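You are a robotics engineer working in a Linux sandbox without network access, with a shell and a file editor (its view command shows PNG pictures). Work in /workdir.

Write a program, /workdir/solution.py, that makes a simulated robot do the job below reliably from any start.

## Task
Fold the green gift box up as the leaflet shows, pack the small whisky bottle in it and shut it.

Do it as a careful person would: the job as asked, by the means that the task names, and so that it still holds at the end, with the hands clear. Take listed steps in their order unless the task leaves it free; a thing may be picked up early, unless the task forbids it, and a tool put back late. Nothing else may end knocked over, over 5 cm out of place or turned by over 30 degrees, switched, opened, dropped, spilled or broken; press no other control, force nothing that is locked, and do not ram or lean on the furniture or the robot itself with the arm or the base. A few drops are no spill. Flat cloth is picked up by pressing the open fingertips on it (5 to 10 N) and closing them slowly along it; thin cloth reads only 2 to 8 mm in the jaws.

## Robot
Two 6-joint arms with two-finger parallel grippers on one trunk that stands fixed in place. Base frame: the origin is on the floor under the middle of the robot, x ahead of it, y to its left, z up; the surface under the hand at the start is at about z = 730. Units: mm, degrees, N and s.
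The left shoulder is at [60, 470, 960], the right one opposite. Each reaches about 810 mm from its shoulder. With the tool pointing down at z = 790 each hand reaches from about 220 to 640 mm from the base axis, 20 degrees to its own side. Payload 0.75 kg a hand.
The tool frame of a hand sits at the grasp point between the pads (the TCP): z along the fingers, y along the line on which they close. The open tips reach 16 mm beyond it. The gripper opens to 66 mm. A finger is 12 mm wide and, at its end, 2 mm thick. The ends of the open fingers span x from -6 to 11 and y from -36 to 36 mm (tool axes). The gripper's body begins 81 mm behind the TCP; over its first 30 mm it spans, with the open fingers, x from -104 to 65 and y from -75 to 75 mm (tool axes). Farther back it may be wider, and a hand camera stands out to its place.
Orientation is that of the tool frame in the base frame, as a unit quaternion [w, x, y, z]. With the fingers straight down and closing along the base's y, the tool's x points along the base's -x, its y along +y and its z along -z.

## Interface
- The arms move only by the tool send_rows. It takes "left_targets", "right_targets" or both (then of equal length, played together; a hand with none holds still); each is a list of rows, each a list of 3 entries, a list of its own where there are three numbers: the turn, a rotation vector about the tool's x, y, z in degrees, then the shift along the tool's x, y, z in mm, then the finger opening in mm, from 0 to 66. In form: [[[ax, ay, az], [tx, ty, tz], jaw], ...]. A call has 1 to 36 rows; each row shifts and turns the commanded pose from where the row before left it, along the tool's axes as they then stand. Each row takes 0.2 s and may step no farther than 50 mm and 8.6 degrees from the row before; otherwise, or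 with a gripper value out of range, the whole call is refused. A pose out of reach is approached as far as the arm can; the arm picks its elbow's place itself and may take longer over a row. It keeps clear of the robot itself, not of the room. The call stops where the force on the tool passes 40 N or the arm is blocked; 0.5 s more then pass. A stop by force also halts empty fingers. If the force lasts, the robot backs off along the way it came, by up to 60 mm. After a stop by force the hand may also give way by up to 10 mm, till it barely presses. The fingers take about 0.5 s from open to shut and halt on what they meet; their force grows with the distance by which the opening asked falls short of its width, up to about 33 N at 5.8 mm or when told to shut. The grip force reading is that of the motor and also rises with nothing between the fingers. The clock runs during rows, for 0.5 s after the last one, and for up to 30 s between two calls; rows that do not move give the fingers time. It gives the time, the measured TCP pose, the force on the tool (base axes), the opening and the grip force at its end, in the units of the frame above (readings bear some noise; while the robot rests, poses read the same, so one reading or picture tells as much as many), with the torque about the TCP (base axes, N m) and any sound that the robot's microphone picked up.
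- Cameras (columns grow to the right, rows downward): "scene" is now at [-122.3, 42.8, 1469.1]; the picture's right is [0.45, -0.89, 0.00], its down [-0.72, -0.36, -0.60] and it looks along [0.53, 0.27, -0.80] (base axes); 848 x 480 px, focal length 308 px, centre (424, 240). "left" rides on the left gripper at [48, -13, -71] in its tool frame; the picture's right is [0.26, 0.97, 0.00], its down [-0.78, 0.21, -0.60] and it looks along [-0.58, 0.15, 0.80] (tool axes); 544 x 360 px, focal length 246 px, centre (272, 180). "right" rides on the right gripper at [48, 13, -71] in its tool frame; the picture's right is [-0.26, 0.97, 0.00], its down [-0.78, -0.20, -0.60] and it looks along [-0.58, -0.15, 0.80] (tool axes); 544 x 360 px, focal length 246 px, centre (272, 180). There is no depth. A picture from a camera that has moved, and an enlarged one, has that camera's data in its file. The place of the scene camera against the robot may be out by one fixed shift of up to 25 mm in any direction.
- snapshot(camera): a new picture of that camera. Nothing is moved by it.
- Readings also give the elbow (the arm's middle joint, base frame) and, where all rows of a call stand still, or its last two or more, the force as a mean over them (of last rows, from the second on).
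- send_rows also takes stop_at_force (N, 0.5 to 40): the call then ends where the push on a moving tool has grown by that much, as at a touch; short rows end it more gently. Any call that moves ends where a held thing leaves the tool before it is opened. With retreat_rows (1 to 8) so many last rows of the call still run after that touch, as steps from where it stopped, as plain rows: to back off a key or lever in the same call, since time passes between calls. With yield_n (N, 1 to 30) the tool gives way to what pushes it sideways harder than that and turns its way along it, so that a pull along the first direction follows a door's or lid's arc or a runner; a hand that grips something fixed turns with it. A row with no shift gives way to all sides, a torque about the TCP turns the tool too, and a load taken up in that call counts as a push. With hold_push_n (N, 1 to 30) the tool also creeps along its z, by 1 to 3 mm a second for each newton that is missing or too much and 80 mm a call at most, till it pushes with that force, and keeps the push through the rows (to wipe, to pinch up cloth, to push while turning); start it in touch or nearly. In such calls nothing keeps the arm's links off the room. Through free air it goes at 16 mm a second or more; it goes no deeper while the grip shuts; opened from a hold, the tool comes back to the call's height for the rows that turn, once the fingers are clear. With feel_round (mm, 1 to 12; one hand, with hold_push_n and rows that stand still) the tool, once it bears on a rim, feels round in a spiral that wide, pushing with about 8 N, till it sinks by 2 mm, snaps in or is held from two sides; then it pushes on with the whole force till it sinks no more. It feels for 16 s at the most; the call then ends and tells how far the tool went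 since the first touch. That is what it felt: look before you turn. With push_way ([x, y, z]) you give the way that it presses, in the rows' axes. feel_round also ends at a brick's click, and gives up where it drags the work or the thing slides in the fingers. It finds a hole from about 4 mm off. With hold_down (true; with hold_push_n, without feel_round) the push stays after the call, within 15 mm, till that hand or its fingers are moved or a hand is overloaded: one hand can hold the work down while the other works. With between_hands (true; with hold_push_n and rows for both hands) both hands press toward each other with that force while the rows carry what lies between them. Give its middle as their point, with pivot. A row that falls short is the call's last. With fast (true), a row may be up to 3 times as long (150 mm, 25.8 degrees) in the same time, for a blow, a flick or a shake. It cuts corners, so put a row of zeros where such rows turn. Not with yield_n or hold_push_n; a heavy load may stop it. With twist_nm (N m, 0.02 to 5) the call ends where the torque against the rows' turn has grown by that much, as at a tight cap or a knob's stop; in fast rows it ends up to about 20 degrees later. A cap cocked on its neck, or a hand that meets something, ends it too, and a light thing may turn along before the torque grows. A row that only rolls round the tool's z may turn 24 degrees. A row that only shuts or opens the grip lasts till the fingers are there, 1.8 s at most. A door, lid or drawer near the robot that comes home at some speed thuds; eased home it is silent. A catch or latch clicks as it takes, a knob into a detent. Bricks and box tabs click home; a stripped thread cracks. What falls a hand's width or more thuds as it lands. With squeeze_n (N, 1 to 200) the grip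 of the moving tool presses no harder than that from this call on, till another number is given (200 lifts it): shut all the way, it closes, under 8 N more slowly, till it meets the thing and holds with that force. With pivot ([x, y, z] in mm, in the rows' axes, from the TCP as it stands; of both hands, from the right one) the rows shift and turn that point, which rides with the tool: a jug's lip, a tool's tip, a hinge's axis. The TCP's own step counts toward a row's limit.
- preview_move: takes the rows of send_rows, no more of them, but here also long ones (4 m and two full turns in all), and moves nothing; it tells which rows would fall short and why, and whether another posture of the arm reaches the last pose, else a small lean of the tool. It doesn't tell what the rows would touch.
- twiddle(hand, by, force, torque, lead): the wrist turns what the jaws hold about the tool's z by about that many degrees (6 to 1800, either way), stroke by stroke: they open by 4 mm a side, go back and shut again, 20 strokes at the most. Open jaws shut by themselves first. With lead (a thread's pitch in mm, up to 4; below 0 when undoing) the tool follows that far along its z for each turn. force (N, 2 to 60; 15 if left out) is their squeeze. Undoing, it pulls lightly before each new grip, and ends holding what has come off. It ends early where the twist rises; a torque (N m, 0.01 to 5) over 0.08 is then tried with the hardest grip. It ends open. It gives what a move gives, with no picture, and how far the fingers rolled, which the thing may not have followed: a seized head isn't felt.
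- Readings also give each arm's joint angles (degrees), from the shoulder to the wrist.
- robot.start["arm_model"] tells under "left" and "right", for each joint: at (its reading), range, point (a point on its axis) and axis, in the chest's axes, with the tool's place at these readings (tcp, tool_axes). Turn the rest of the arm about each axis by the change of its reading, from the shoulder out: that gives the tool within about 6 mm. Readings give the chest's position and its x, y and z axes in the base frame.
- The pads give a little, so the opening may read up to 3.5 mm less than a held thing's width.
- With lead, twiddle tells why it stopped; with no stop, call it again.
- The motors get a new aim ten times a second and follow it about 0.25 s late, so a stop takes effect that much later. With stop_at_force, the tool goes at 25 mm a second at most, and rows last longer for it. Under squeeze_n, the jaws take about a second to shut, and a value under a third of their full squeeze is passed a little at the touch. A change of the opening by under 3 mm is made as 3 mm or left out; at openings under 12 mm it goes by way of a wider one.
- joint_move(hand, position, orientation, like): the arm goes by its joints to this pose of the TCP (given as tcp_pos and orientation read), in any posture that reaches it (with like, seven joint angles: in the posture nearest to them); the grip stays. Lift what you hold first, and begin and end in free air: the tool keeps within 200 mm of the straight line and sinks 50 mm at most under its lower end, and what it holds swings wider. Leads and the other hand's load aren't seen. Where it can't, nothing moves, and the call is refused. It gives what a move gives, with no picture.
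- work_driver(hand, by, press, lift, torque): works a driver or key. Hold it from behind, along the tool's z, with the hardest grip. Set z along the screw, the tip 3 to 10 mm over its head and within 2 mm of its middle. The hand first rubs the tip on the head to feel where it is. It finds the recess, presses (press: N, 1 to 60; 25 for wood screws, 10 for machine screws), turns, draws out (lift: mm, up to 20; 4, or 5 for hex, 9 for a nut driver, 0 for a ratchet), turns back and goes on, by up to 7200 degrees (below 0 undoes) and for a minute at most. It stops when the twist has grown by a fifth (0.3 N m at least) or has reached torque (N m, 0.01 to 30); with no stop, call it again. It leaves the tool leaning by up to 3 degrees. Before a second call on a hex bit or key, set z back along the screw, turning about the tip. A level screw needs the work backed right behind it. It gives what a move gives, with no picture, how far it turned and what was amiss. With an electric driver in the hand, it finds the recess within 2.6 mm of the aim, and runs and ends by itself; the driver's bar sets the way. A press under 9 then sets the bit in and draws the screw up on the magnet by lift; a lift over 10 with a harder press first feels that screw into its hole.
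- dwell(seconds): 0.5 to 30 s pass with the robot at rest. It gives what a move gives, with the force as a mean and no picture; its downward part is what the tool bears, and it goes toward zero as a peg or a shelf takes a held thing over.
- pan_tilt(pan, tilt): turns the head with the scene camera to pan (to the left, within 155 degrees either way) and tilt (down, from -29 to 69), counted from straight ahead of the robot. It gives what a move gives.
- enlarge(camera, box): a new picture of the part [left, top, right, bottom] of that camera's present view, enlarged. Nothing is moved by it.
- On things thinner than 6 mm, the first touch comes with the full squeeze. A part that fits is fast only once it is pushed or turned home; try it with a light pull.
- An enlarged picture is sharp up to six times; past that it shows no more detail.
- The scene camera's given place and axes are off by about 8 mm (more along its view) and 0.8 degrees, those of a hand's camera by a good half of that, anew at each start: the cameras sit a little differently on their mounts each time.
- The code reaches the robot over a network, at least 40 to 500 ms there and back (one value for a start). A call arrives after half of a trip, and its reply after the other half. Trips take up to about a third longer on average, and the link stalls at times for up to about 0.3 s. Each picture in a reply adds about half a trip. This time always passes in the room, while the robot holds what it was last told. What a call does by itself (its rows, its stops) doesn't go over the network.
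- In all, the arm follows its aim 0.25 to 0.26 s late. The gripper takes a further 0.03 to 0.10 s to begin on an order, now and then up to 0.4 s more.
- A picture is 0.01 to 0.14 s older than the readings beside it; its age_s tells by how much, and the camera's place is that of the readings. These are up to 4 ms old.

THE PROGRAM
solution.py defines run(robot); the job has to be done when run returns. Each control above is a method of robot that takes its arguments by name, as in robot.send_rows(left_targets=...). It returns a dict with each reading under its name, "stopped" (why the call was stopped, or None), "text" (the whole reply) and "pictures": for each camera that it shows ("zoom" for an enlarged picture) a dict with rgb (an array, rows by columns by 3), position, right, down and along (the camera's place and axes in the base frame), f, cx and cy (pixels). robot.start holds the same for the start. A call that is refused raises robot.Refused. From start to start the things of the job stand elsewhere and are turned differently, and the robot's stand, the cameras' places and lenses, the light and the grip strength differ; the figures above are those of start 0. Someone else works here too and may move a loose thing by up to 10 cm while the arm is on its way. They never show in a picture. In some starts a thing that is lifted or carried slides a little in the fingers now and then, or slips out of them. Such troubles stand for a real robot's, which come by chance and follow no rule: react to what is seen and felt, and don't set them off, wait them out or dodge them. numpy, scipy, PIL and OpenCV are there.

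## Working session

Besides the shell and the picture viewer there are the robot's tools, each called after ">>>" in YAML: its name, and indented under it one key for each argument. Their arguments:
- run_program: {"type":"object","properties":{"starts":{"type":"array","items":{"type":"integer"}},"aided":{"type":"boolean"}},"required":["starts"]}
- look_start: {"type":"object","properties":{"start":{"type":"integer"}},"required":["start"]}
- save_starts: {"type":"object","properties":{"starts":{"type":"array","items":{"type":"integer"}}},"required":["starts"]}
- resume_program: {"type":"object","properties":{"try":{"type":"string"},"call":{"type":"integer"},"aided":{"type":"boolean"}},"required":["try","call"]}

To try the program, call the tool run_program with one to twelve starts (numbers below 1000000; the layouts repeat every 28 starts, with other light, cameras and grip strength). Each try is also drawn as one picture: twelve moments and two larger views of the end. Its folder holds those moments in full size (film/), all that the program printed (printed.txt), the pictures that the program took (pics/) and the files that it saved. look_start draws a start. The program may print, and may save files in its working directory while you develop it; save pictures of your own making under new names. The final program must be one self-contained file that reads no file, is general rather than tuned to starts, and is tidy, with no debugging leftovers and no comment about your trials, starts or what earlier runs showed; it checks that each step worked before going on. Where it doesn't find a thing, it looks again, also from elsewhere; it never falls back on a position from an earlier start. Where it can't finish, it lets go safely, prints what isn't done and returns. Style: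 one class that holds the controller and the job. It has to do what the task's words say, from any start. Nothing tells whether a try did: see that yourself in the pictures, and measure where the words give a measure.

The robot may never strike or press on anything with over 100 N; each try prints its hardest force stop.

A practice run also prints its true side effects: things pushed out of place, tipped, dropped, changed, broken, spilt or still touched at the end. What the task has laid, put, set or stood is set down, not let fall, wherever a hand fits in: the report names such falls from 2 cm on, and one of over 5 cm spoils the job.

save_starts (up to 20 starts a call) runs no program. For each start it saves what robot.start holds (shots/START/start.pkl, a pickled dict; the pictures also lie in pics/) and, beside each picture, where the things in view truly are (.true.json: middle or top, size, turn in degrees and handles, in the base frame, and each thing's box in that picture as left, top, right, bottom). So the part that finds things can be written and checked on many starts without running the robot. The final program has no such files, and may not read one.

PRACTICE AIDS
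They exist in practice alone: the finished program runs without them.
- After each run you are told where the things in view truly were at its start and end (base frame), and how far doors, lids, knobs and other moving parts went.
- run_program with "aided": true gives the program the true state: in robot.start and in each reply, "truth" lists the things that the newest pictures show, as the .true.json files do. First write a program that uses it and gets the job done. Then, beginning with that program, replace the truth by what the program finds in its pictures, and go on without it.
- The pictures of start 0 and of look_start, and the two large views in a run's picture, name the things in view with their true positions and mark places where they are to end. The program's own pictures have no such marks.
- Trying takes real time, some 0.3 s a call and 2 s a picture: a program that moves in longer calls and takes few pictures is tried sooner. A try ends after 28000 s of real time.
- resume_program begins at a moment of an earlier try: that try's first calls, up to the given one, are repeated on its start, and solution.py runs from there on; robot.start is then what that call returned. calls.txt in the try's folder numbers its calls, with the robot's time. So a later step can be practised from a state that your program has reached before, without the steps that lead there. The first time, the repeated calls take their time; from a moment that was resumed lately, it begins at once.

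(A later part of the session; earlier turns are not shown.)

```bash
cd /workdir && ls && wc -l src/*.py dev/*.py
```

```text
__pycache__
bak
build.sh
dev
lf
ll
mz
pics
runs
shots
showtruth.py
solution.py
src
start0
  106 src/00_head.py
  204 src/10_motion.py
  123 src/30_hands.py
   59 src/40_walls.py
   66 src/50_sides.py
  108 src/60_lid.py
   42 dev/blank.py
   69 dev/devbase.py
   62 dev/dry.py
   24 dev/e1.py
   23 dev/e10.py
   20 dev/e11.py
   14 dev/e12.py
   10 dev/e13.py
   11 dev/e14.py
   18 dev/e15.py
    7 dev/e16.py
   21 dev/e17.py
   18 dev/e18.py
    6 dev/e19.py
   29 dev/e2.py
   11 dev/e20.py
    6 dev/e21.py
    4 dev/e22.py
    5 dev/e23.py
    7 dev/e24.py
    6 dev/e25.py
    7 dev/e26.py
    5 dev/e27.py
    5 dev/e28.py
   22 dev/e3.py
   19 dev/e4.py
   18 dev/e5.py
   19 dev/e6.py
   23 dev/e7.py
   14 dev/e8.py
   16 dev/e9.py
   24 dev/hand.py
   25 dev/kin.py
   69 dev/lib0.py
   13 dev/mont.py
    7 dev/off.py
   17 dev/s15.py
   16 dev/t1.py
   13 dev/t2.py
   36 dev/t3.py
   20 dev/t4.py
   17 dev/t5.py
   12 dev/t6.py
   20 dev/t7.py
 1516 total
```

```bash
cd /workdir && cat src/00_head.py src/10_motion.py
```

```text
"""Folds the green roll-end gift box, lays the whisky bottle in it and shuts the lid.

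Lengths are in mm, angles in degrees. The box frame has its origin in the middle of the box's floor at table height,
X along the long side, Y toward the lid and Z up. A hand's pose is that of the point between its fingertips.
"""
import re
from types import SimpleNamespace

import cv2
import numpy as np
from scipy.optimize import least_squares
from scipy.spatial.transform import Rotation

HANDS = ("left", "right")
SIDE = {"left": -1, "right": 1}                          # sign of a hand's own side along the box's X
UP = np.array([0., 0., 1.])
TABLE = 730.
CARD = 1.6
TIP = 16.                                                # the fingertips reach this far beyond the TCP
JOINTS = [0, 1, 3, 4, 5, 6]                              # entries of a joint reading that move
FRICTION = np.array([.22, .70, .45, .15, .10, .35])      # degrees that a joint trails its command
SAG = np.array([0., -.4, .3, 0., -.2, 0.])               # degrees by which a command must lead against gravity
GIVE = np.array([.8, .216, .25, 3., 1.5, 5.])            # degrees that a joint yields per N m

# Right half of the flat blank's outline, from the front wall's notch round to the tuck flap.
OUTLINE = np.array([
    (0, -81.4), (7.8, -84.6), (11, -92.4), (78.4, -92.4), (78.4, -91), (100.5, -89.5), (124.5, -75), (124.5, -56),
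    (121, -52.5), (122.8, -51), (122.8, -48.5), (167, -45.5), (167, 45.5), (122.8, 48.5), (122.8, 51), (121, 52.5),
    (124.5, 56), (124.5, 75), (100.5, 89.5), (78.4, 91), (78.4, 93), (72.6, 93), (72.6, 95), (81, 98), (90.5, 108),
    (105.3, 135.5), (105.3, 175.5), (72.6, 187), (72.6, 192.3), (67.8, 192.3), (67.8, 206), (65.5, 216), (57, 225.5),
    (46, 228.7), (0, 228.7)])


# Panels of the blank: the panel that each hangs on, the middle of its crease, and its outline when flat.
PANELS = {
    "floor": (None, (0, 0), [(80.8, -51), (80.8, 51)]),
    "front": ("floor", (0, -51), [(0, -81.4), (7.8, -84.6), (11, -92.4), (78.4, -92.4), (78.4, -51)]),
    "back": ("floor", (0, 51), [(78.4, 51), (78.4, 93)]),
    "lid": ("back", (0, 93), [(72.6, 93), (72.6, 192.3)]),
    "tuck": ("lid", (0, 192.3), [(67.8, 192.3), (67.8, 206), (65.5, 216), (57, 225.5), (46, 228.7)])}
PANELS = {name: (parent, crease, half + [(-x, y) for x, y in half[::-1] if x])
          for name, (parent, crease, half) in PANELS.items()}
PANELS.update({
    f"{hand} {name}": (parent.format(hand), (side * crease[0], crease[1]), [(side * x, y) for x, y in outline[::side]])
    for hand, side in SIDE.items() for name, (parent, crease, outline) in {
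        "front ear": ("front", (78.4, -72.5), [(78.4, -91), (100.5, -89.5), (124.5, -75), (124.5, -56), (121, -52.5),
                                               (78.4, -52.5)]),
        "back ear": ("back", (78.4, 72.5), [(78.4, 52.5), (121, 52.5), (124.5, 56), (124.5, 75), (100.5, 89.5),
                                            (78.4, 91)]),
        "outer": ("floor", (80.8, 0), [(80.8, -51), (122.8, -51), (122.8, 51), (80.8, 51)]),
        "top": ("{} outer", (122.8, 0), [(122.8, -48.5), (127.7, -48.2), (127.7, 48.2), (122.8, 48.5)]),
        "inner": ("{} top", (127.7, 0), [(127.7, -48.2), (167, -45.5), (167, 45.5), (127.7, 48.2)]),
        "wing": ("lid", (72.6, 142), [(72.6, 95), (81, 98), (90.5, 108), (105.3, 135.5), (105.3, 175.5),
                                      (72.6, 187)])}.items()})


class Failed(Exception):
    """A step could not be done."""


def unit(v):
    v = np.asarray(v, float)
    return v / np.maximum(np.linalg.norm(v, axis=-1, keepdims=True), 1e-9)


def turn(vector):
    """Rotation matrix of a rotation vector in degrees."""
    return cv2.Rodrigues(np.radians(np.asarray(vector, float)))[0]


def turn_of(matrix):
    """Rotation vector in degrees of a rotation matrix."""
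    return np.degrees(Rotation.from_matrix(matrix).as_rotvec())


def nearest_rotation(matrix):
    u, _, vt = np.linalg.svd(matrix)
    return u @ vt


def cross(a, b):
    return a[..., [1, 2, 0]] * b[..., [2, 0, 1]] - a[..., [2, 0, 1]] * b[..., [1, 2, 0]]


def lean(tilt, heading, roll=0.):
    """Tool axes with the fingers `tilt` off straight down toward `heading`; at roll 0 the hand camera is underneath."""
    return turn([0, 0, heading]) @ turn([0, 180 - tilt, 0]) @ turn([0, 0, roll])


def wrap(angle, period=360.):
    return (angle + period / 2) % period - period / 2


def fold(angles):
    """Turn and shift that take each panel from the flat blank to its place at these crease angles."""
    places = {}
    for name, (parent, (x, y), _) in PANELS.items():
        rot, shift = places.get(parent, (np.eye(3), np.zeros(3)))
        if parent:
            crease, outward = np.array([x, y, CARD / 2]), np.array([np.sign(x), 0 if x else np.sign(y), 0])
            bend = turn(cross(outward, UP) * angles.get(name, 0.))
            rot, shift = rot @ bend, shift + rot @ (crease - bend @ crease)
        places[name] = rot, shift
    return places


class GiftBoxJob:
    """Controller for the two arms and the steps of the job."""

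    def __init__(self, robot):
        self.robot = robot
        self.now = dict(robot.start)
        self.arm = {hand: self.new_arm(hand, robot.start["arm_model"][hand]) for hand in HANDS}
        for hand, arm in self.arm.items():
            arm.sent = self.reading(hand)
            arm.q = self.joints(hand)
            arm.goal = self.pose(hand)
        self.box = None
        self.clicks = 0

    # ---------------------------------------------------------------- kinematics

    def new_arm(self, hand, model):
        chest = np.array(self.now["chest position"], float)
        axes = nearest_rotation(np.array(model["tool_axes"]).T)
        return SimpleNamespace(
            zero=np.array(model["at"])[JOINTS], limits=np.array(model["range"])[JOINTS],
            points=np.array(model["point"])[JOINTS] + chest, axes=unit(np.array(model["axis"])[JOINTS]),
            tip=np.array(model["tcp"]) + chest + TIP * axes[:, 2], tool=axes,
            offset=np.zeros(6), mount=np.zeros(6), bias=SAG.copy(), band=FRICTION.copy(), way=np.zeros(6),
            jaw=float(self.now[hand + "_grip_width"]), push=np.zeros(3))

    def chain(self, hand, q):
        """Fingertip, tool axes, and the joints' points and axes at the joint angles q."""
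        arm = self.arm[hand]
        rot, shift, points, axes = np.eye(3), np.zeros(3), np.empty((6, 3)), np.empty((6, 3))
        for j in range(6):
            points[j], axes[j] = rot @ arm.points[j] + shift, rot @ arm.axes[j]
            rot = rot @ turn(arm.axes[j] * (q[j] - arm.zero[j]))
            shift = points[j] - rot @ arm.points[j]
        return rot @ arm.tip + shift, rot @ arm.tool, points, axes

    def solve(self, hand, position, axes, q):
        """Joint angles near q that reach a pose, and the miss in mm."""
        low, high = self.arm[hand].limits.T
        for _ in range(50):
            tip, tool, points, spins = self.chain(hand, q)
            miss = np.r_[position - tip, 200 * cv2.Rodrigues(axes @ tool.T)[0].ravel()]
            if np.abs(miss).max() < .03:
                break
            jacobian = np.c_[cross(spins, tip - points), 200 * spins].T
            step = np.degrees(np.linalg.solve(jacobian.T @ jacobian + 16 * np.eye(6), jacobian.T @ miss))
            q = np.clip(q + step / max(1, np.abs(step).max() / 20), low, high)
        return q, np.abs(miss).max()

    def posture(self, hand, position, axes):
        """Joint angles that reach a pose with the elbow up and the wrist bent forward, or None."""
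        arm, side = self.arm[hand], SIDE[hand]
        wrist = position - 216 * axes[:, 2] - arm.points[1]
        bend = np.degrees(np.arccos(min(np.linalg.norm(wrist) / 606, .98)))
        sink = np.degrees(np.arctan2(-wrist[2], np.hypot(*wrist[:2])))
        q = np.array([side * np.degrees(np.arctan2(wrist[1], wrist[0])), 78.8 + sink - bend, 11.2 + 2 * bend, 0, 0, 0])
        along = axes[:, 2] @ self.chain(hand, q)[1]
        q[3:5] = np.degrees([side * np.arctan2(along[1], along[0]), np.arccos(np.clip(along[2], -1, 1))])
        q[5] = side * turn_of(self.chain(hand, q)[1].T @ axes)[2]
        q, miss = self.solve(hand, position, axes, np.clip(q, *arm.limits.T))
        return q if miss < 1 and (np.abs(q[[3, 5]]) < 172).all() else None

    def reading(self, hand):
        """Fingertip pose as the motors tell it."""
        w, x, y, z = self.now[hand + "_orientation"]
        axes = Rotation.from_quat([x, y, z, w]).as_matrix()
        return np.array(self.now[hand + "_tcp_pos"]) + TIP * axes[:, 2], axes

    def joints(self, hand):
        return self.solve(hand, *self.reading(hand), np.array(self.now[hand + "_joint angles"])[JOINTS])[0]

    def pose(self, hand):
        """Fingertip pose with the joints' offsets taken into account."""
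        return self.chain(hand, self.joints(hand) + self.arm[hand].offset)[:2]

    # ---------------------------------------------------------------- motion

    def call(self, control, **arguments):
        reply = getattr(self.robot, control)(**arguments)
        self.now.update(reply)
        self.clicks += bool(re.search(r"heard:.*click", reply["text"]))
        return reply

    def row(self, hand, position, axes, jaw, push):
        """Rows that bring a hand to a pose; the command leads each joint by its friction and by the push asked for."""
        arm = self.arm[hand]
        q, miss = self.solve(hand, position, axes, arm.q + arm.offset)
        if miss > 5:
            raise Failed(f"the {hand} hand cannot reach {np.round(position)}")
        tip, _, points, spins = self.chain(hand, q)
        q = q - arm.offset
        moves = np.abs(q - arm.q) > .04
        arm.way = np.where(moves, np.sign(q - arm.q), arm.way)
        arm.q = np.where(moves, q, arm.q)
        lead = arm.bias + arm.way * arm.band + GIVE * (cross(spins, tip - points) @ push) / 1000
        aim, aim_axes = self.chain(hand, np.clip(q + lead, *(arm.limits + [.3, -.3]).T))[:2]
        sent, sent_axes = arm.sent
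        shift = aim - TIP * aim_axes[:, 2] - (sent - TIP * sent_axes[:, 2])
        spin = turn_of(sent_axes.T @ aim_axes)
        count = int(max(np.linalg.norm(shift) // 49.5, np.linalg.norm(spin) // 8.5)) + 1
        arm.sent, arm.goal, arm.jaw, arm.push = (aim, aim_axes), (position, axes), jaw, push
        return [[(spin / count).tolist(), ((sent_axes @ turn(spin * k / count)).T @ shift / count).tolist(), float(jaw)]
                for k in range(count)]

    def play(self, paths, free=True, carrying=False, **options):
        """Runs lists of (position, axes, jaw, push), one entry a row, for one hand or for both together."""
        rows, entries = {hand: [] for hand in paths}, []
        begin = {hand: self.joints(hand) for hand in paths}
        for hand in paths:
            if not self.arm[hand].push.any():
                self.arm[hand].q = begin[hand]
        for k in range(max(map(len, paths.values()))):
            for hand, path in paths.items():
                if k < len(path):
                    rows[hand] += self.row(hand, *path[k])
            entries += [k] * (max(map(len, rows.values())) - len(entries))
            for hand, own in rows.items():
                own += [[[0, 0, 0], [0, 0, 0], self.arm[hand].jaw]] * (len(entries) - len(own))
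        for k in range(0, len(entries), 36):
            targets = {hand + "_targets": own[k:k + 36] for hand, own in rows.items()}
            stopped = self.call("send_rows", **targets, **options)["stopped"]
            if stopped:
                for hand in paths:
                    arm = self.arm[hand]
                    arm.sent, arm.goal, arm.push = self.reading(hand), self.pose(hand), np.zeros(3)
                number = re.search(r"row (\d+)", stopped)
                if carrying or not number or "left the tool" not in stopped:
                    raise Failed(stopped)
                rest = entries[min(k + int(number[1]), len(entries) - 1)]      # card has snapped out of a pinch: go on
                return self.play({hand: path[rest:] or path[-1:] for hand, path in paths.items()}, False, **options)
        for hand in paths:
            arm = self.arm[hand]
            if free and not arm.push.any():
                q = self.joints(hand)
                short = np.clip(arm.q - q, -.8, .8) * (np.abs(arm.q - begin[hand]) > .1)
                arm.bias = np.clip(arm.bias + .6 * short, SAG - .9, SAG + .9)
                arm.band = np.clip(arm.band + .15 * short * arm.way, .5 * FRICTION, 1.6 * FRICTION)

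    def line(self, start, position=None, axes=None, jaw=None, push=None, speed=25., spin=6., ease=True):
        """Path from a path entry (or a hand's present goal) to a pose, at `speed` mm and `spin` degrees a row."""
        if isinstance(start, str):
            arm = self.arm[start]
            start = (*arm.goal, arm.jaw, arm.push)
        old, old_axes, old_jaw, old_push = start
        new = old if position is None else np.asarray(position, float)
        rotation = np.zeros(3) if axes is None else turn_of(old_axes.T @ axes)
        push = np.zeros(3) if push is None else np.asarray(push, float)
        rows = max(np.linalg.norm(new - old) / speed, np.linalg.norm(rotation) / spin,
                   np.linalg.norm(push - old_push) / 4, 1)
        parts = np.linspace(0, 1, int(np.ceil(rows)) + 1)[1:]
        if ease and np.linalg.norm(new - old) * parts[0] > 6:
            parts = np.r_[parts[:-1], 1 - .45 * parts[0], 1 - .15 * parts[0], 1]
        return [(old + f * (new - old), old_axes @ turn(f * rotation), old_jaw if jaw is None else jaw,
                 old_push + f * (push - old_push)) for f in parts]

    def swing(self, hand, position, axes, jaw=None):
        """Path through free air along which the joints turn evenly, so that the wrist never meets its stops."""
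        arm = self.arm[hand]
        begin, end = self.joints(hand) + arm.offset, self.posture(hand, position, axes)
        if end is None:
            raise Failed(f"the {hand} hand cannot reach {np.round(position)}")
        count = int(max(np.abs(end - begin).max() / 7, np.linalg.norm(position - arm.goal[0]) / 35)) + 1
        parts = np.r_[np.arange(1, count) / count, 1 - .45 / count, 1 - .15 / count, 1]
        path = []
        for f in parts:
            tip, tool = self.chain(hand, begin + f * (end - begin))[:2]
            tip[2] = max(tip[2], arm.goal[0][2] + f * (position[2] - arm.goal[0][2]))
            path.append((tip, tool, arm.jaw if jaw is None else jaw, np.zeros(3)))
        return path

    def route(self, hand, *legs):
        """Path through several legs, each a dict of the arguments of line()."""
        path = []
        for k, leg in enumerate(legs):
            path += self.line(path[-1] if path else hand, **{"ease": k == len(legs) - 1, **leg})
        return path

    def go(self, hand, position=None, axes=None, jaw=None, free=True, **how):
        self.play({hand: self.line(hand, position, axes, jaw, **how)}, free)

    def miss(self, hand):
        return self.pose(hand)[0] - self.arm[hand].goal[0]

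    def settle(self, *hands, within=1.):
        """Corrects free hands until they stand on their goals."""
        for _ in range(4):
            off = [hand for hand in hands if np.linalg.norm(self.miss(hand)) > within]
            if not off:
                return
            self.play({hand: self.line(hand) for hand in off})

    # ---------------------------------------------------------------- box frame

    def at(self, x, y, z):
        """Point of the box frame in the base frame."""
        return turn([0, 0, self.box[2]]) @ [x, y, z] + [self.box[0], self.box[1], TABLE]

    def local(self, point):
        return (np.asarray(point) - self.at(0, 0, 0)) @ turn([0, 0, self.box[2]])

    def aimed(self, tilt, heading, roll=0.):
        """lean() with the heading counted from the box's X."""
        return lean(tilt, heading + self.box[2], roll)
```

```bash
cd /workdir && cat src/30_hands.py src/40_walls.py src/50_sides.py
```

```text
    # ---------------------------------------------------------------- ways of using a hand

    def spot(self, panel, x, y, out, angles):
        """Base-frame place of the flat blank's point (x, y), `out` mm off the panel's outer face, at these angles."""
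        rot, shift = fold(angles)[panel]
        return self.at(*(rot @ [x, y, -out] + shift))

    def way(self, x, y, z):
        """Direction of the box frame in the base frame."""
        return turn([0, 0, self.box[2]]) @ [x, y, z]

    @staticmethod
    def lower_pad(point, axes, jaw):
        """Where a hand stands when the end of its lower finger's pad is at the point."""
        return point + axes[:, 1] * np.sign(axes[2, 1]) * jaw / 2

    def approach(self, hand, position, axes, jaw, *more):
        """Swings a free hand to a pose, goes on through more points and settles on the last."""
        path = self.swing(hand, position, axes, jaw)
        for k, point in enumerate(more):
            path += self.line(path[-1], point, speed=20., ease=k == len(more) - 1)
        self.play({hand: path})
        self.settle(hand)

    def withdraw(self, hand, *shifts):
        """Takes a hand off the work by these steps along the box's axes, and up to where it waits."""
        if self.arm[hand].push[2] < -4:
            self.go(hand, push=-2 * UP)
        position, axes = self.pose(hand)
        self.arm[hand].goal = position, axes
        steps = position + np.cumsum([self.way(*shift) for shift in shifts], axis=0)
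        self.play({hand: self.route(hand, *[dict(position=step, speed=20. if k else 8.) for k, step in enumerate(steps)])},
                  free=False)
        side = -SIDE[hand]
        self.play({hand: self.swing(hand, np.array([370., 250. * side, TABLE + 210]), lean(20, -70 * side))})

    def hold(self, hand, x, y, axes, jaw=60., force=16., height=CARD):
        """Presses the box on the table with both fingertips."""
        over = self.at(x, y, height + 13)
        self.approach(hand, over - 90 * axes[:, 2] + 40 * UP, axes, jaw, over)
        self.go(hand, self.at(x, y, height + 6 * abs(axes[2, 0])), push=[0, 0, -force], speed=4.)

    def effort(self, hand):
        """Force that a hand exerts, going by how far its soft joints have given way."""
        arm = self.arm[hand]
        tip, _, points, spins = self.chain(hand, arm.q + arm.offset)
        levers = cross(spins, tip - points)
        return arm.push - np.linalg.solve(levers.T * np.radians(GIVE) @ levers / 1000, self.miss(hand))

    def bear(self, hand, way, within=.7):
        """Pushes harder or less hard along a direction until a loaded hand stands on its goal."""
        for _ in range(5):
            short = -self.miss(hand) @ way
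            if abs(short) < within:
                return
            self.go(hand, push=self.arm[hand].push + np.clip(.7 * short, -3, 3) * way)

    def pry(self, hand, x, jaw):
        """Lifts the flat front wall's edge by the friction of one finger's pad.

        A stroke that slips over the edge leaves a small gap, which helps the next one."""
        axes, inward = self.aimed(10, 90, -90), self.way(0, 1, 0)
        edge = self.lower_pad(self.at(x, -92.4, 0), axes, jaw)
        self.approach(hand, edge - 5 * inward + 90 * UP, axes, jaw, edge - 5 * inward + 8 * UP)
        for attempt in range(12):
            self.go(hand, edge - 5 * inward + 5 * UP)
            self.settle(hand, within=1.5)
            self.play({hand: self.route(hand, dict(position=edge - 5 * inward, push=-2 * UP, speed=3.),
                                        dict(position=edge, push=4 * inward - 1.2 * UP, speed=1.5),
                                        dict(push=4 * inward - .6 * UP))})
            touch = self.pose(hand)[0]
            for ahead, height, speed in (.6, 10, .5), (4, 20, .7):
                self.go(hand, edge + ahead * inward + height * UP, push=4 * inward, speed=speed, ease=False)
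                print('pry', attempt, (self.pose(hand)[0] - touch) @ turn([0, 0, self.box[2]]), self.tr().get('F'))
                if (self.pose(hand)[0] - touch) @ inward > ahead + 4:
                    break
            else:
                return
            self.go(hand, edge - 10 * inward + 12 * UP, speed=5., free=False)
        raise Failed("no finger got under the front wall")

    def pinch(self, hand, grip, axes, *waypoints):
        """Comes in by these offsets from the grip, along the box's axes, and shuts the fingers on the card."""
        first, *more = (grip + self.way(*offset) for offset in waypoints)
        self.approach(hand, first, axes, 32., *more, grip)
        self.play({hand: self.line(hand, jaw=0.) * 4}, free=False)

    def release(self, hand, *shifts):
        self.play({hand: self.line(hand, jaw=26.) * 3}, free=False)
        self.withdraw(hand, *shifts)

    def pinch_front(self, hand):
        """Takes the upright front wall between the fingers."""
        side = SIDE[hand]
        self.pinch(hand, self.at(15 * side, -51, 14), self.aimed(41, 90 + 90 * side), (72 * side, 0, 103), (0, 0, 40))

    def press_front(self, hand, down):
        """Sets the pinched box down and holds its floor on the table with the finger that is inside the front wall."""
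        self.go(hand, down, speed=6.)
        self.play({hand: self.line(hand, jaw=24.) * 3})
        self.go(hand, [*down[:2], TABLE + 3.5], push=-20 * UP, speed=3.)

    def drag(self, grips, goal):
        """Slides the box to the pose `goal` under the fingertips of one hand, or turns it too under those of both."""
        for hand, (x, y) in grips.items():
            self.hold(hand, x, y, lean(35, 55 * SIDE[hand]), jaw=12., force=9.)
        begin, paths = self.box, {hand: [] for hand in grips}
        change = np.r_[goal[:2] - begin[:2], wrap(goal[2] - begin[2])]
        middle = np.mean([*grips.values()], axis=0)
        first = self.at(*middle, 0)
        self.box = begin + change
        last = self.at(*middle, 0)
        parts = np.linspace(0, 1, int(max(np.linalg.norm(last - first) / 10, abs(change[2]) / 4)) + 4)
        for hand in grips:
            position, axes = self.arm[hand].goal
            points = np.array([first + f * (last - first) + turn([0, 0, f * change[2]]) @ (position - first) for f in parts])
            for point, way in zip(points, unit(np.gradient(points, axis=0))):
                paths[hand].append((point, axes, 12., 4 * way - 9 * UP))
            paths[hand] += [paths[hand][-1], (*paths[hand][-1][:3], -9 * UP)]
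        self.play(paths)
        for hand in grips:
            self.withdraw(hand, (0, 0, 40))

    # ---------------------------------------------------------------- front and back walls

    def raise_front(self):
        """Lifts the front wall and bends it well past upright, since the crease springs back by about half."""
        hand, x, jaw = "right", 30., 28.
        self.pry(hand, x, jaw)
        path = []
        for angle in np.r_[26:60:2, 60:160:5, 162]:
            axes = self.aimed(np.interp(angle, [26, 55], [10, 28]), 90, -90)
            point = self.spot("front", x, -51 - np.interp(angle, [26, 50, 70], [41.4, 36, 34]), 0, {"front": angle})
            inward, across = turn([-angle, 0, 0])[:, 1:].T
            push = np.interp(angle, [26, 45, 70], [4, 2, 0]) * inward + angle / 55 * across
            path.append((self.lower_pad(point, axes, jaw), axes, jaw, self.way(*push)))
        self.play({hand: path})
        self.bear(hand, -UP)
        self.peek('front max'); self.show(hand)
        self.play({hand: [(*entry[:3], np.zeros(3)) for entry in path[-2:18:-2]]}, free=False)
        self.withdraw(hand, (0, -20, 10), (0, -20, 80))

    def lift_back(self):
        """Lifts the lid by a wing, close to the back wall, until that wall stays half up."""
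        hand, jaw = "right", 34.
        axes = self.aimed(52, 170, 90)
        self.pinch_front("left")
        down = self.arm["left"].goal[0]
        self.go("left", down + 45 * UP, speed=6.)
        start, under = (self.lower_pad(self.at(x, 108, 3), axes, jaw) for x in (112, 74))
        self.approach(hand, start + self.way(30, 0, 100), axes, jaw, start + 10 * UP, start)
        self.go(hand, under, speed=5., free=False); self.peek('under', self.at(80,110,10),100); self.show(hand)
        self.press_front("left", down); self.locate('held')
        path = []
        for angle in range(15, 96, 5):
            axes = self.aimed(55, np.interp(angle, [10, 95], [170, 188]), 100 - angle)
            point = self.spot("back", 74, 106, np.interp(angle, [15, 80], [8, 0]), {"back": angle})
            path.append((point + axes[:, 1] * jaw / 2, axes, jaw, np.zeros(3)))
        for k in range(0, len(path), 4):
            self.play({hand: path[k:k + 4]}, free=False); self.peek('lift', self.at(40,80,40),150); self.show(hand)
        self.play({hand: path[-2:3:-2]}, free=False)
        self.withdraw(hand, (35, 0, 14), (40, 0, 60))
        self.withdraw("left", (-15, 0, 40), (-15, 0, 40))

    def bend_back(self, begin, peak):
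        """Pushes the back wall over to `peak` with the shut fingers."""
        def place(angle, off=0.):
            tilt, heading, x, y, out = (np.interp(angle, [45, 90, 125, 160], values) for values in (
                (56, 48, 40, 30), (186, 208, 208, 205), (72, 62, 45, 35), (101, 91, 87, 87), (12, 3, 3, 3)))
            push = self.way(*turn([angle, 0, 0])[:, 2]) * np.interp(angle, [60, 120, 160], [0, 2, 6]) * (not off)
            return self.spot("back", x, y, out + off, {"back": angle}), self.aimed(tilt, heading), 0., push

        hand = "right"
        start, axes = place(begin, 10)[:2]
        self.approach(hand, start + self.way(75, 10, 90), axes, 0., start + self.way(45, 5, 16), start)
        path = [place(angle) for angle in np.linspace(begin, peak, int(peak - begin) // 5)]
        for k in range(0, len(path), 4):
            self.play({hand: path[k:k + 4]}, free=False); self.peek('bend', self.at(40,30,40),150); self.show(hand)
        self.bear(hand, self.way(*turn([peak, 0, 0])[:, 2])); self.peek('max', self.at(40,30,40),150); self.show(hand)
        self.play({hand: [place(angle, 1) for angle in np.linspace(peak, 75, 12)]}, free=False)
        self.withdraw(hand, (35, 20, 25), (40, 0, 60))

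    # ---------------------------------------------------------------- ears and side walls

    def fold_flap(self, hand, crease, outward, inward, axes, sweep, gap):
        """Sweeps a flap round its crease with one finger and pinches it toward the panel it hangs on till `gap` is left.

        `sweep` lists that finger's places along `outward` (the flat flap) and `inward` (the way it folds)."""
        def place(out, ahead, jaw=None):
            jaw = jaw or max(ahead + 9, 14.)
            return dict(position=crease + out * outward + (ahead - jaw / 2) * inward, jaw=jaw)

        start = place(*sweep[0])["position"]
        self.approach(hand, start - 70 * axes[:, 2] + 50 * UP, axes, 14., start - 35 * axes[:, 2] + 10 * UP, start)
        self.play({hand: self.route(hand, *[dict(place(*point), speed=7.) for point in sweep[1:]])}, free=False)
        self.settle(hand); self.show(hand,self.brief())
        out, ahead = sweep[-1]
        self.play({hand: self.route(hand, *[place(out, ahead + f * (gap - .8 - ahead), (ahead + 9) * (1 - f) + f * gap + .01)
                                            for f in (.25, .5, .75, 1, 1, 1)])}, free=False); self.show(hand,self.brief())
        return self.route(hand, dict(place(out, ahead), speed=4.), dict(place(22, ahead), speed=8.))

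    def fold_ear(self, hand, end):
        """Folds in an ear of the front (-1) or back (1) wall. The finger follows the ear's end, which would jam on it."""
        side = SIDE[hand]
        sweep = [(22, -42), (26, -32), (33, -18), (36, -5), (33, 8), (28, 19), (17, 29), (0, 33), (-20, 32)]
        leave = self.fold_flap(hand, self.at(side * 78.4, end * 51, 17), self.way(side, 0, 0), self.way(0, -end, 0),
                               self.aimed(54, 90 + 90 * side), sweep, 10.)
        self.play({hand: leave + self.line(leave[-1], leave[-1][0] + self.way(side * 28, 0, 50))}, free=False)

    def roll_side(self, hand, holder):
        """Raises a side flap with one finger and rolls it in over the ears, while the other finger backs the outer wall."""
        side = SIDE[hand]

        def place(x, z, tilt=0., jaw=0., push=0.):
            """Path entry with the inner finger's tip at (x, z); as it comes upright, the hand leans away from the lid."""
            axes = turn(self.way(0, side * tilt, 0)) @ self.aimed(np.interp(tilt, [6, 21, 45], [30, 17, 3]), 90)
            across = self.way(side * np.cos(np.radians(tilt)), 0, -np.sin(np.radians(tilt)))
            return self.at(side * x, -5, z) + across * jaw / 2, axes, jaw, push * UP

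        def raising(angle):
            flap, back = (np.array([np.cos(a), np.sin(a)]) for a in np.radians([angle, max(angle, 61)]))
            return place(*[80.8, .8] + 87.8 * flap - np.interp(angle, [17, 60], [24, 16]) * back + back[::-1] * [3, -3], 48)

        self.pinch_front(holder)
        down = self.arm[holder].goal[0]
        self.go(holder, down + 44 * UP, speed=6.); self.peek('lifted'); self.show(holder)
        under, axes = raising(17)[:2]
        self.approach(hand, under + self.way(side * 65, 0, 100), axes, 0., under + self.way(side * 16, 0, 3))
        self.go(hand, under, speed=6., free=False); self.peek('under', self.at(side*130,0,20),130); self.show(hand)
        self.go(holder, down, push=-3 * UP, speed=6.); self.locate('down'); self.show(holder)
        self.play({hand: [raising(angle) for angle in range(17, 91, 6)] + [place(*entry) for entry in (
            (75, 73, 48, 14), (66, 69, 48, 26), (57, 62, 45, 37), (54, 58, 39, 38), (52, 54, 33, 38), (50, 49.5, 27, 37),
            (49, 45, 21, 36, -1), (49, 40.5, 16, 35, -2), (49.5, 36, 12, 34, -2), (50.5, 32, 9, 33, -3),
            (51, 28, 6, 33, -3), (52, 23, 3, 32, -3), (54, 18, 0, 31, -3), (56, 14, 0, 29, -3), (58, 12, 0, 27, -3),
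            (59, 12, 0, 26, -3))]}); self.show(hand,self.brief())
        self.bear(hand, -UP, within=2.); self.show(hand,self.brief())
        clicks = self.clicks
        for _ in range(4):
            self.play({hand: [place(x, 12) for x in (74, 76, 78, 78, 78)]}, free=False); self.show(hand,self.brief('iL','tL','iR','tR'))
            self.play({hand: [place(78, z, 0, 0, push) for z, push in ((12, 0), (12, 0), (11, -3), (9, -6), (8, -9), (7, -9))]},
                      squeeze_n=6); self.show(hand,self.brief('iL','tL','iR','tR'))
            self.play({hand: [place(78, 8)] * 3 + [place(62, 12, 0, 24)] * 3}, free=False, squeeze_n=200); self.show(hand,self.brief('iL','tL','iR','tR'))
            if self.clicks > clicks:
                break
        self.withdraw(hand, (0, -23, 40), (side * 50, -10, 30))
        self.play({holder: self.line(holder, jaw=24.) * 3}, free=False)
        self.withdraw(holder, (-side * 10, 0, 40), (-side * 30, 0, 40))
```

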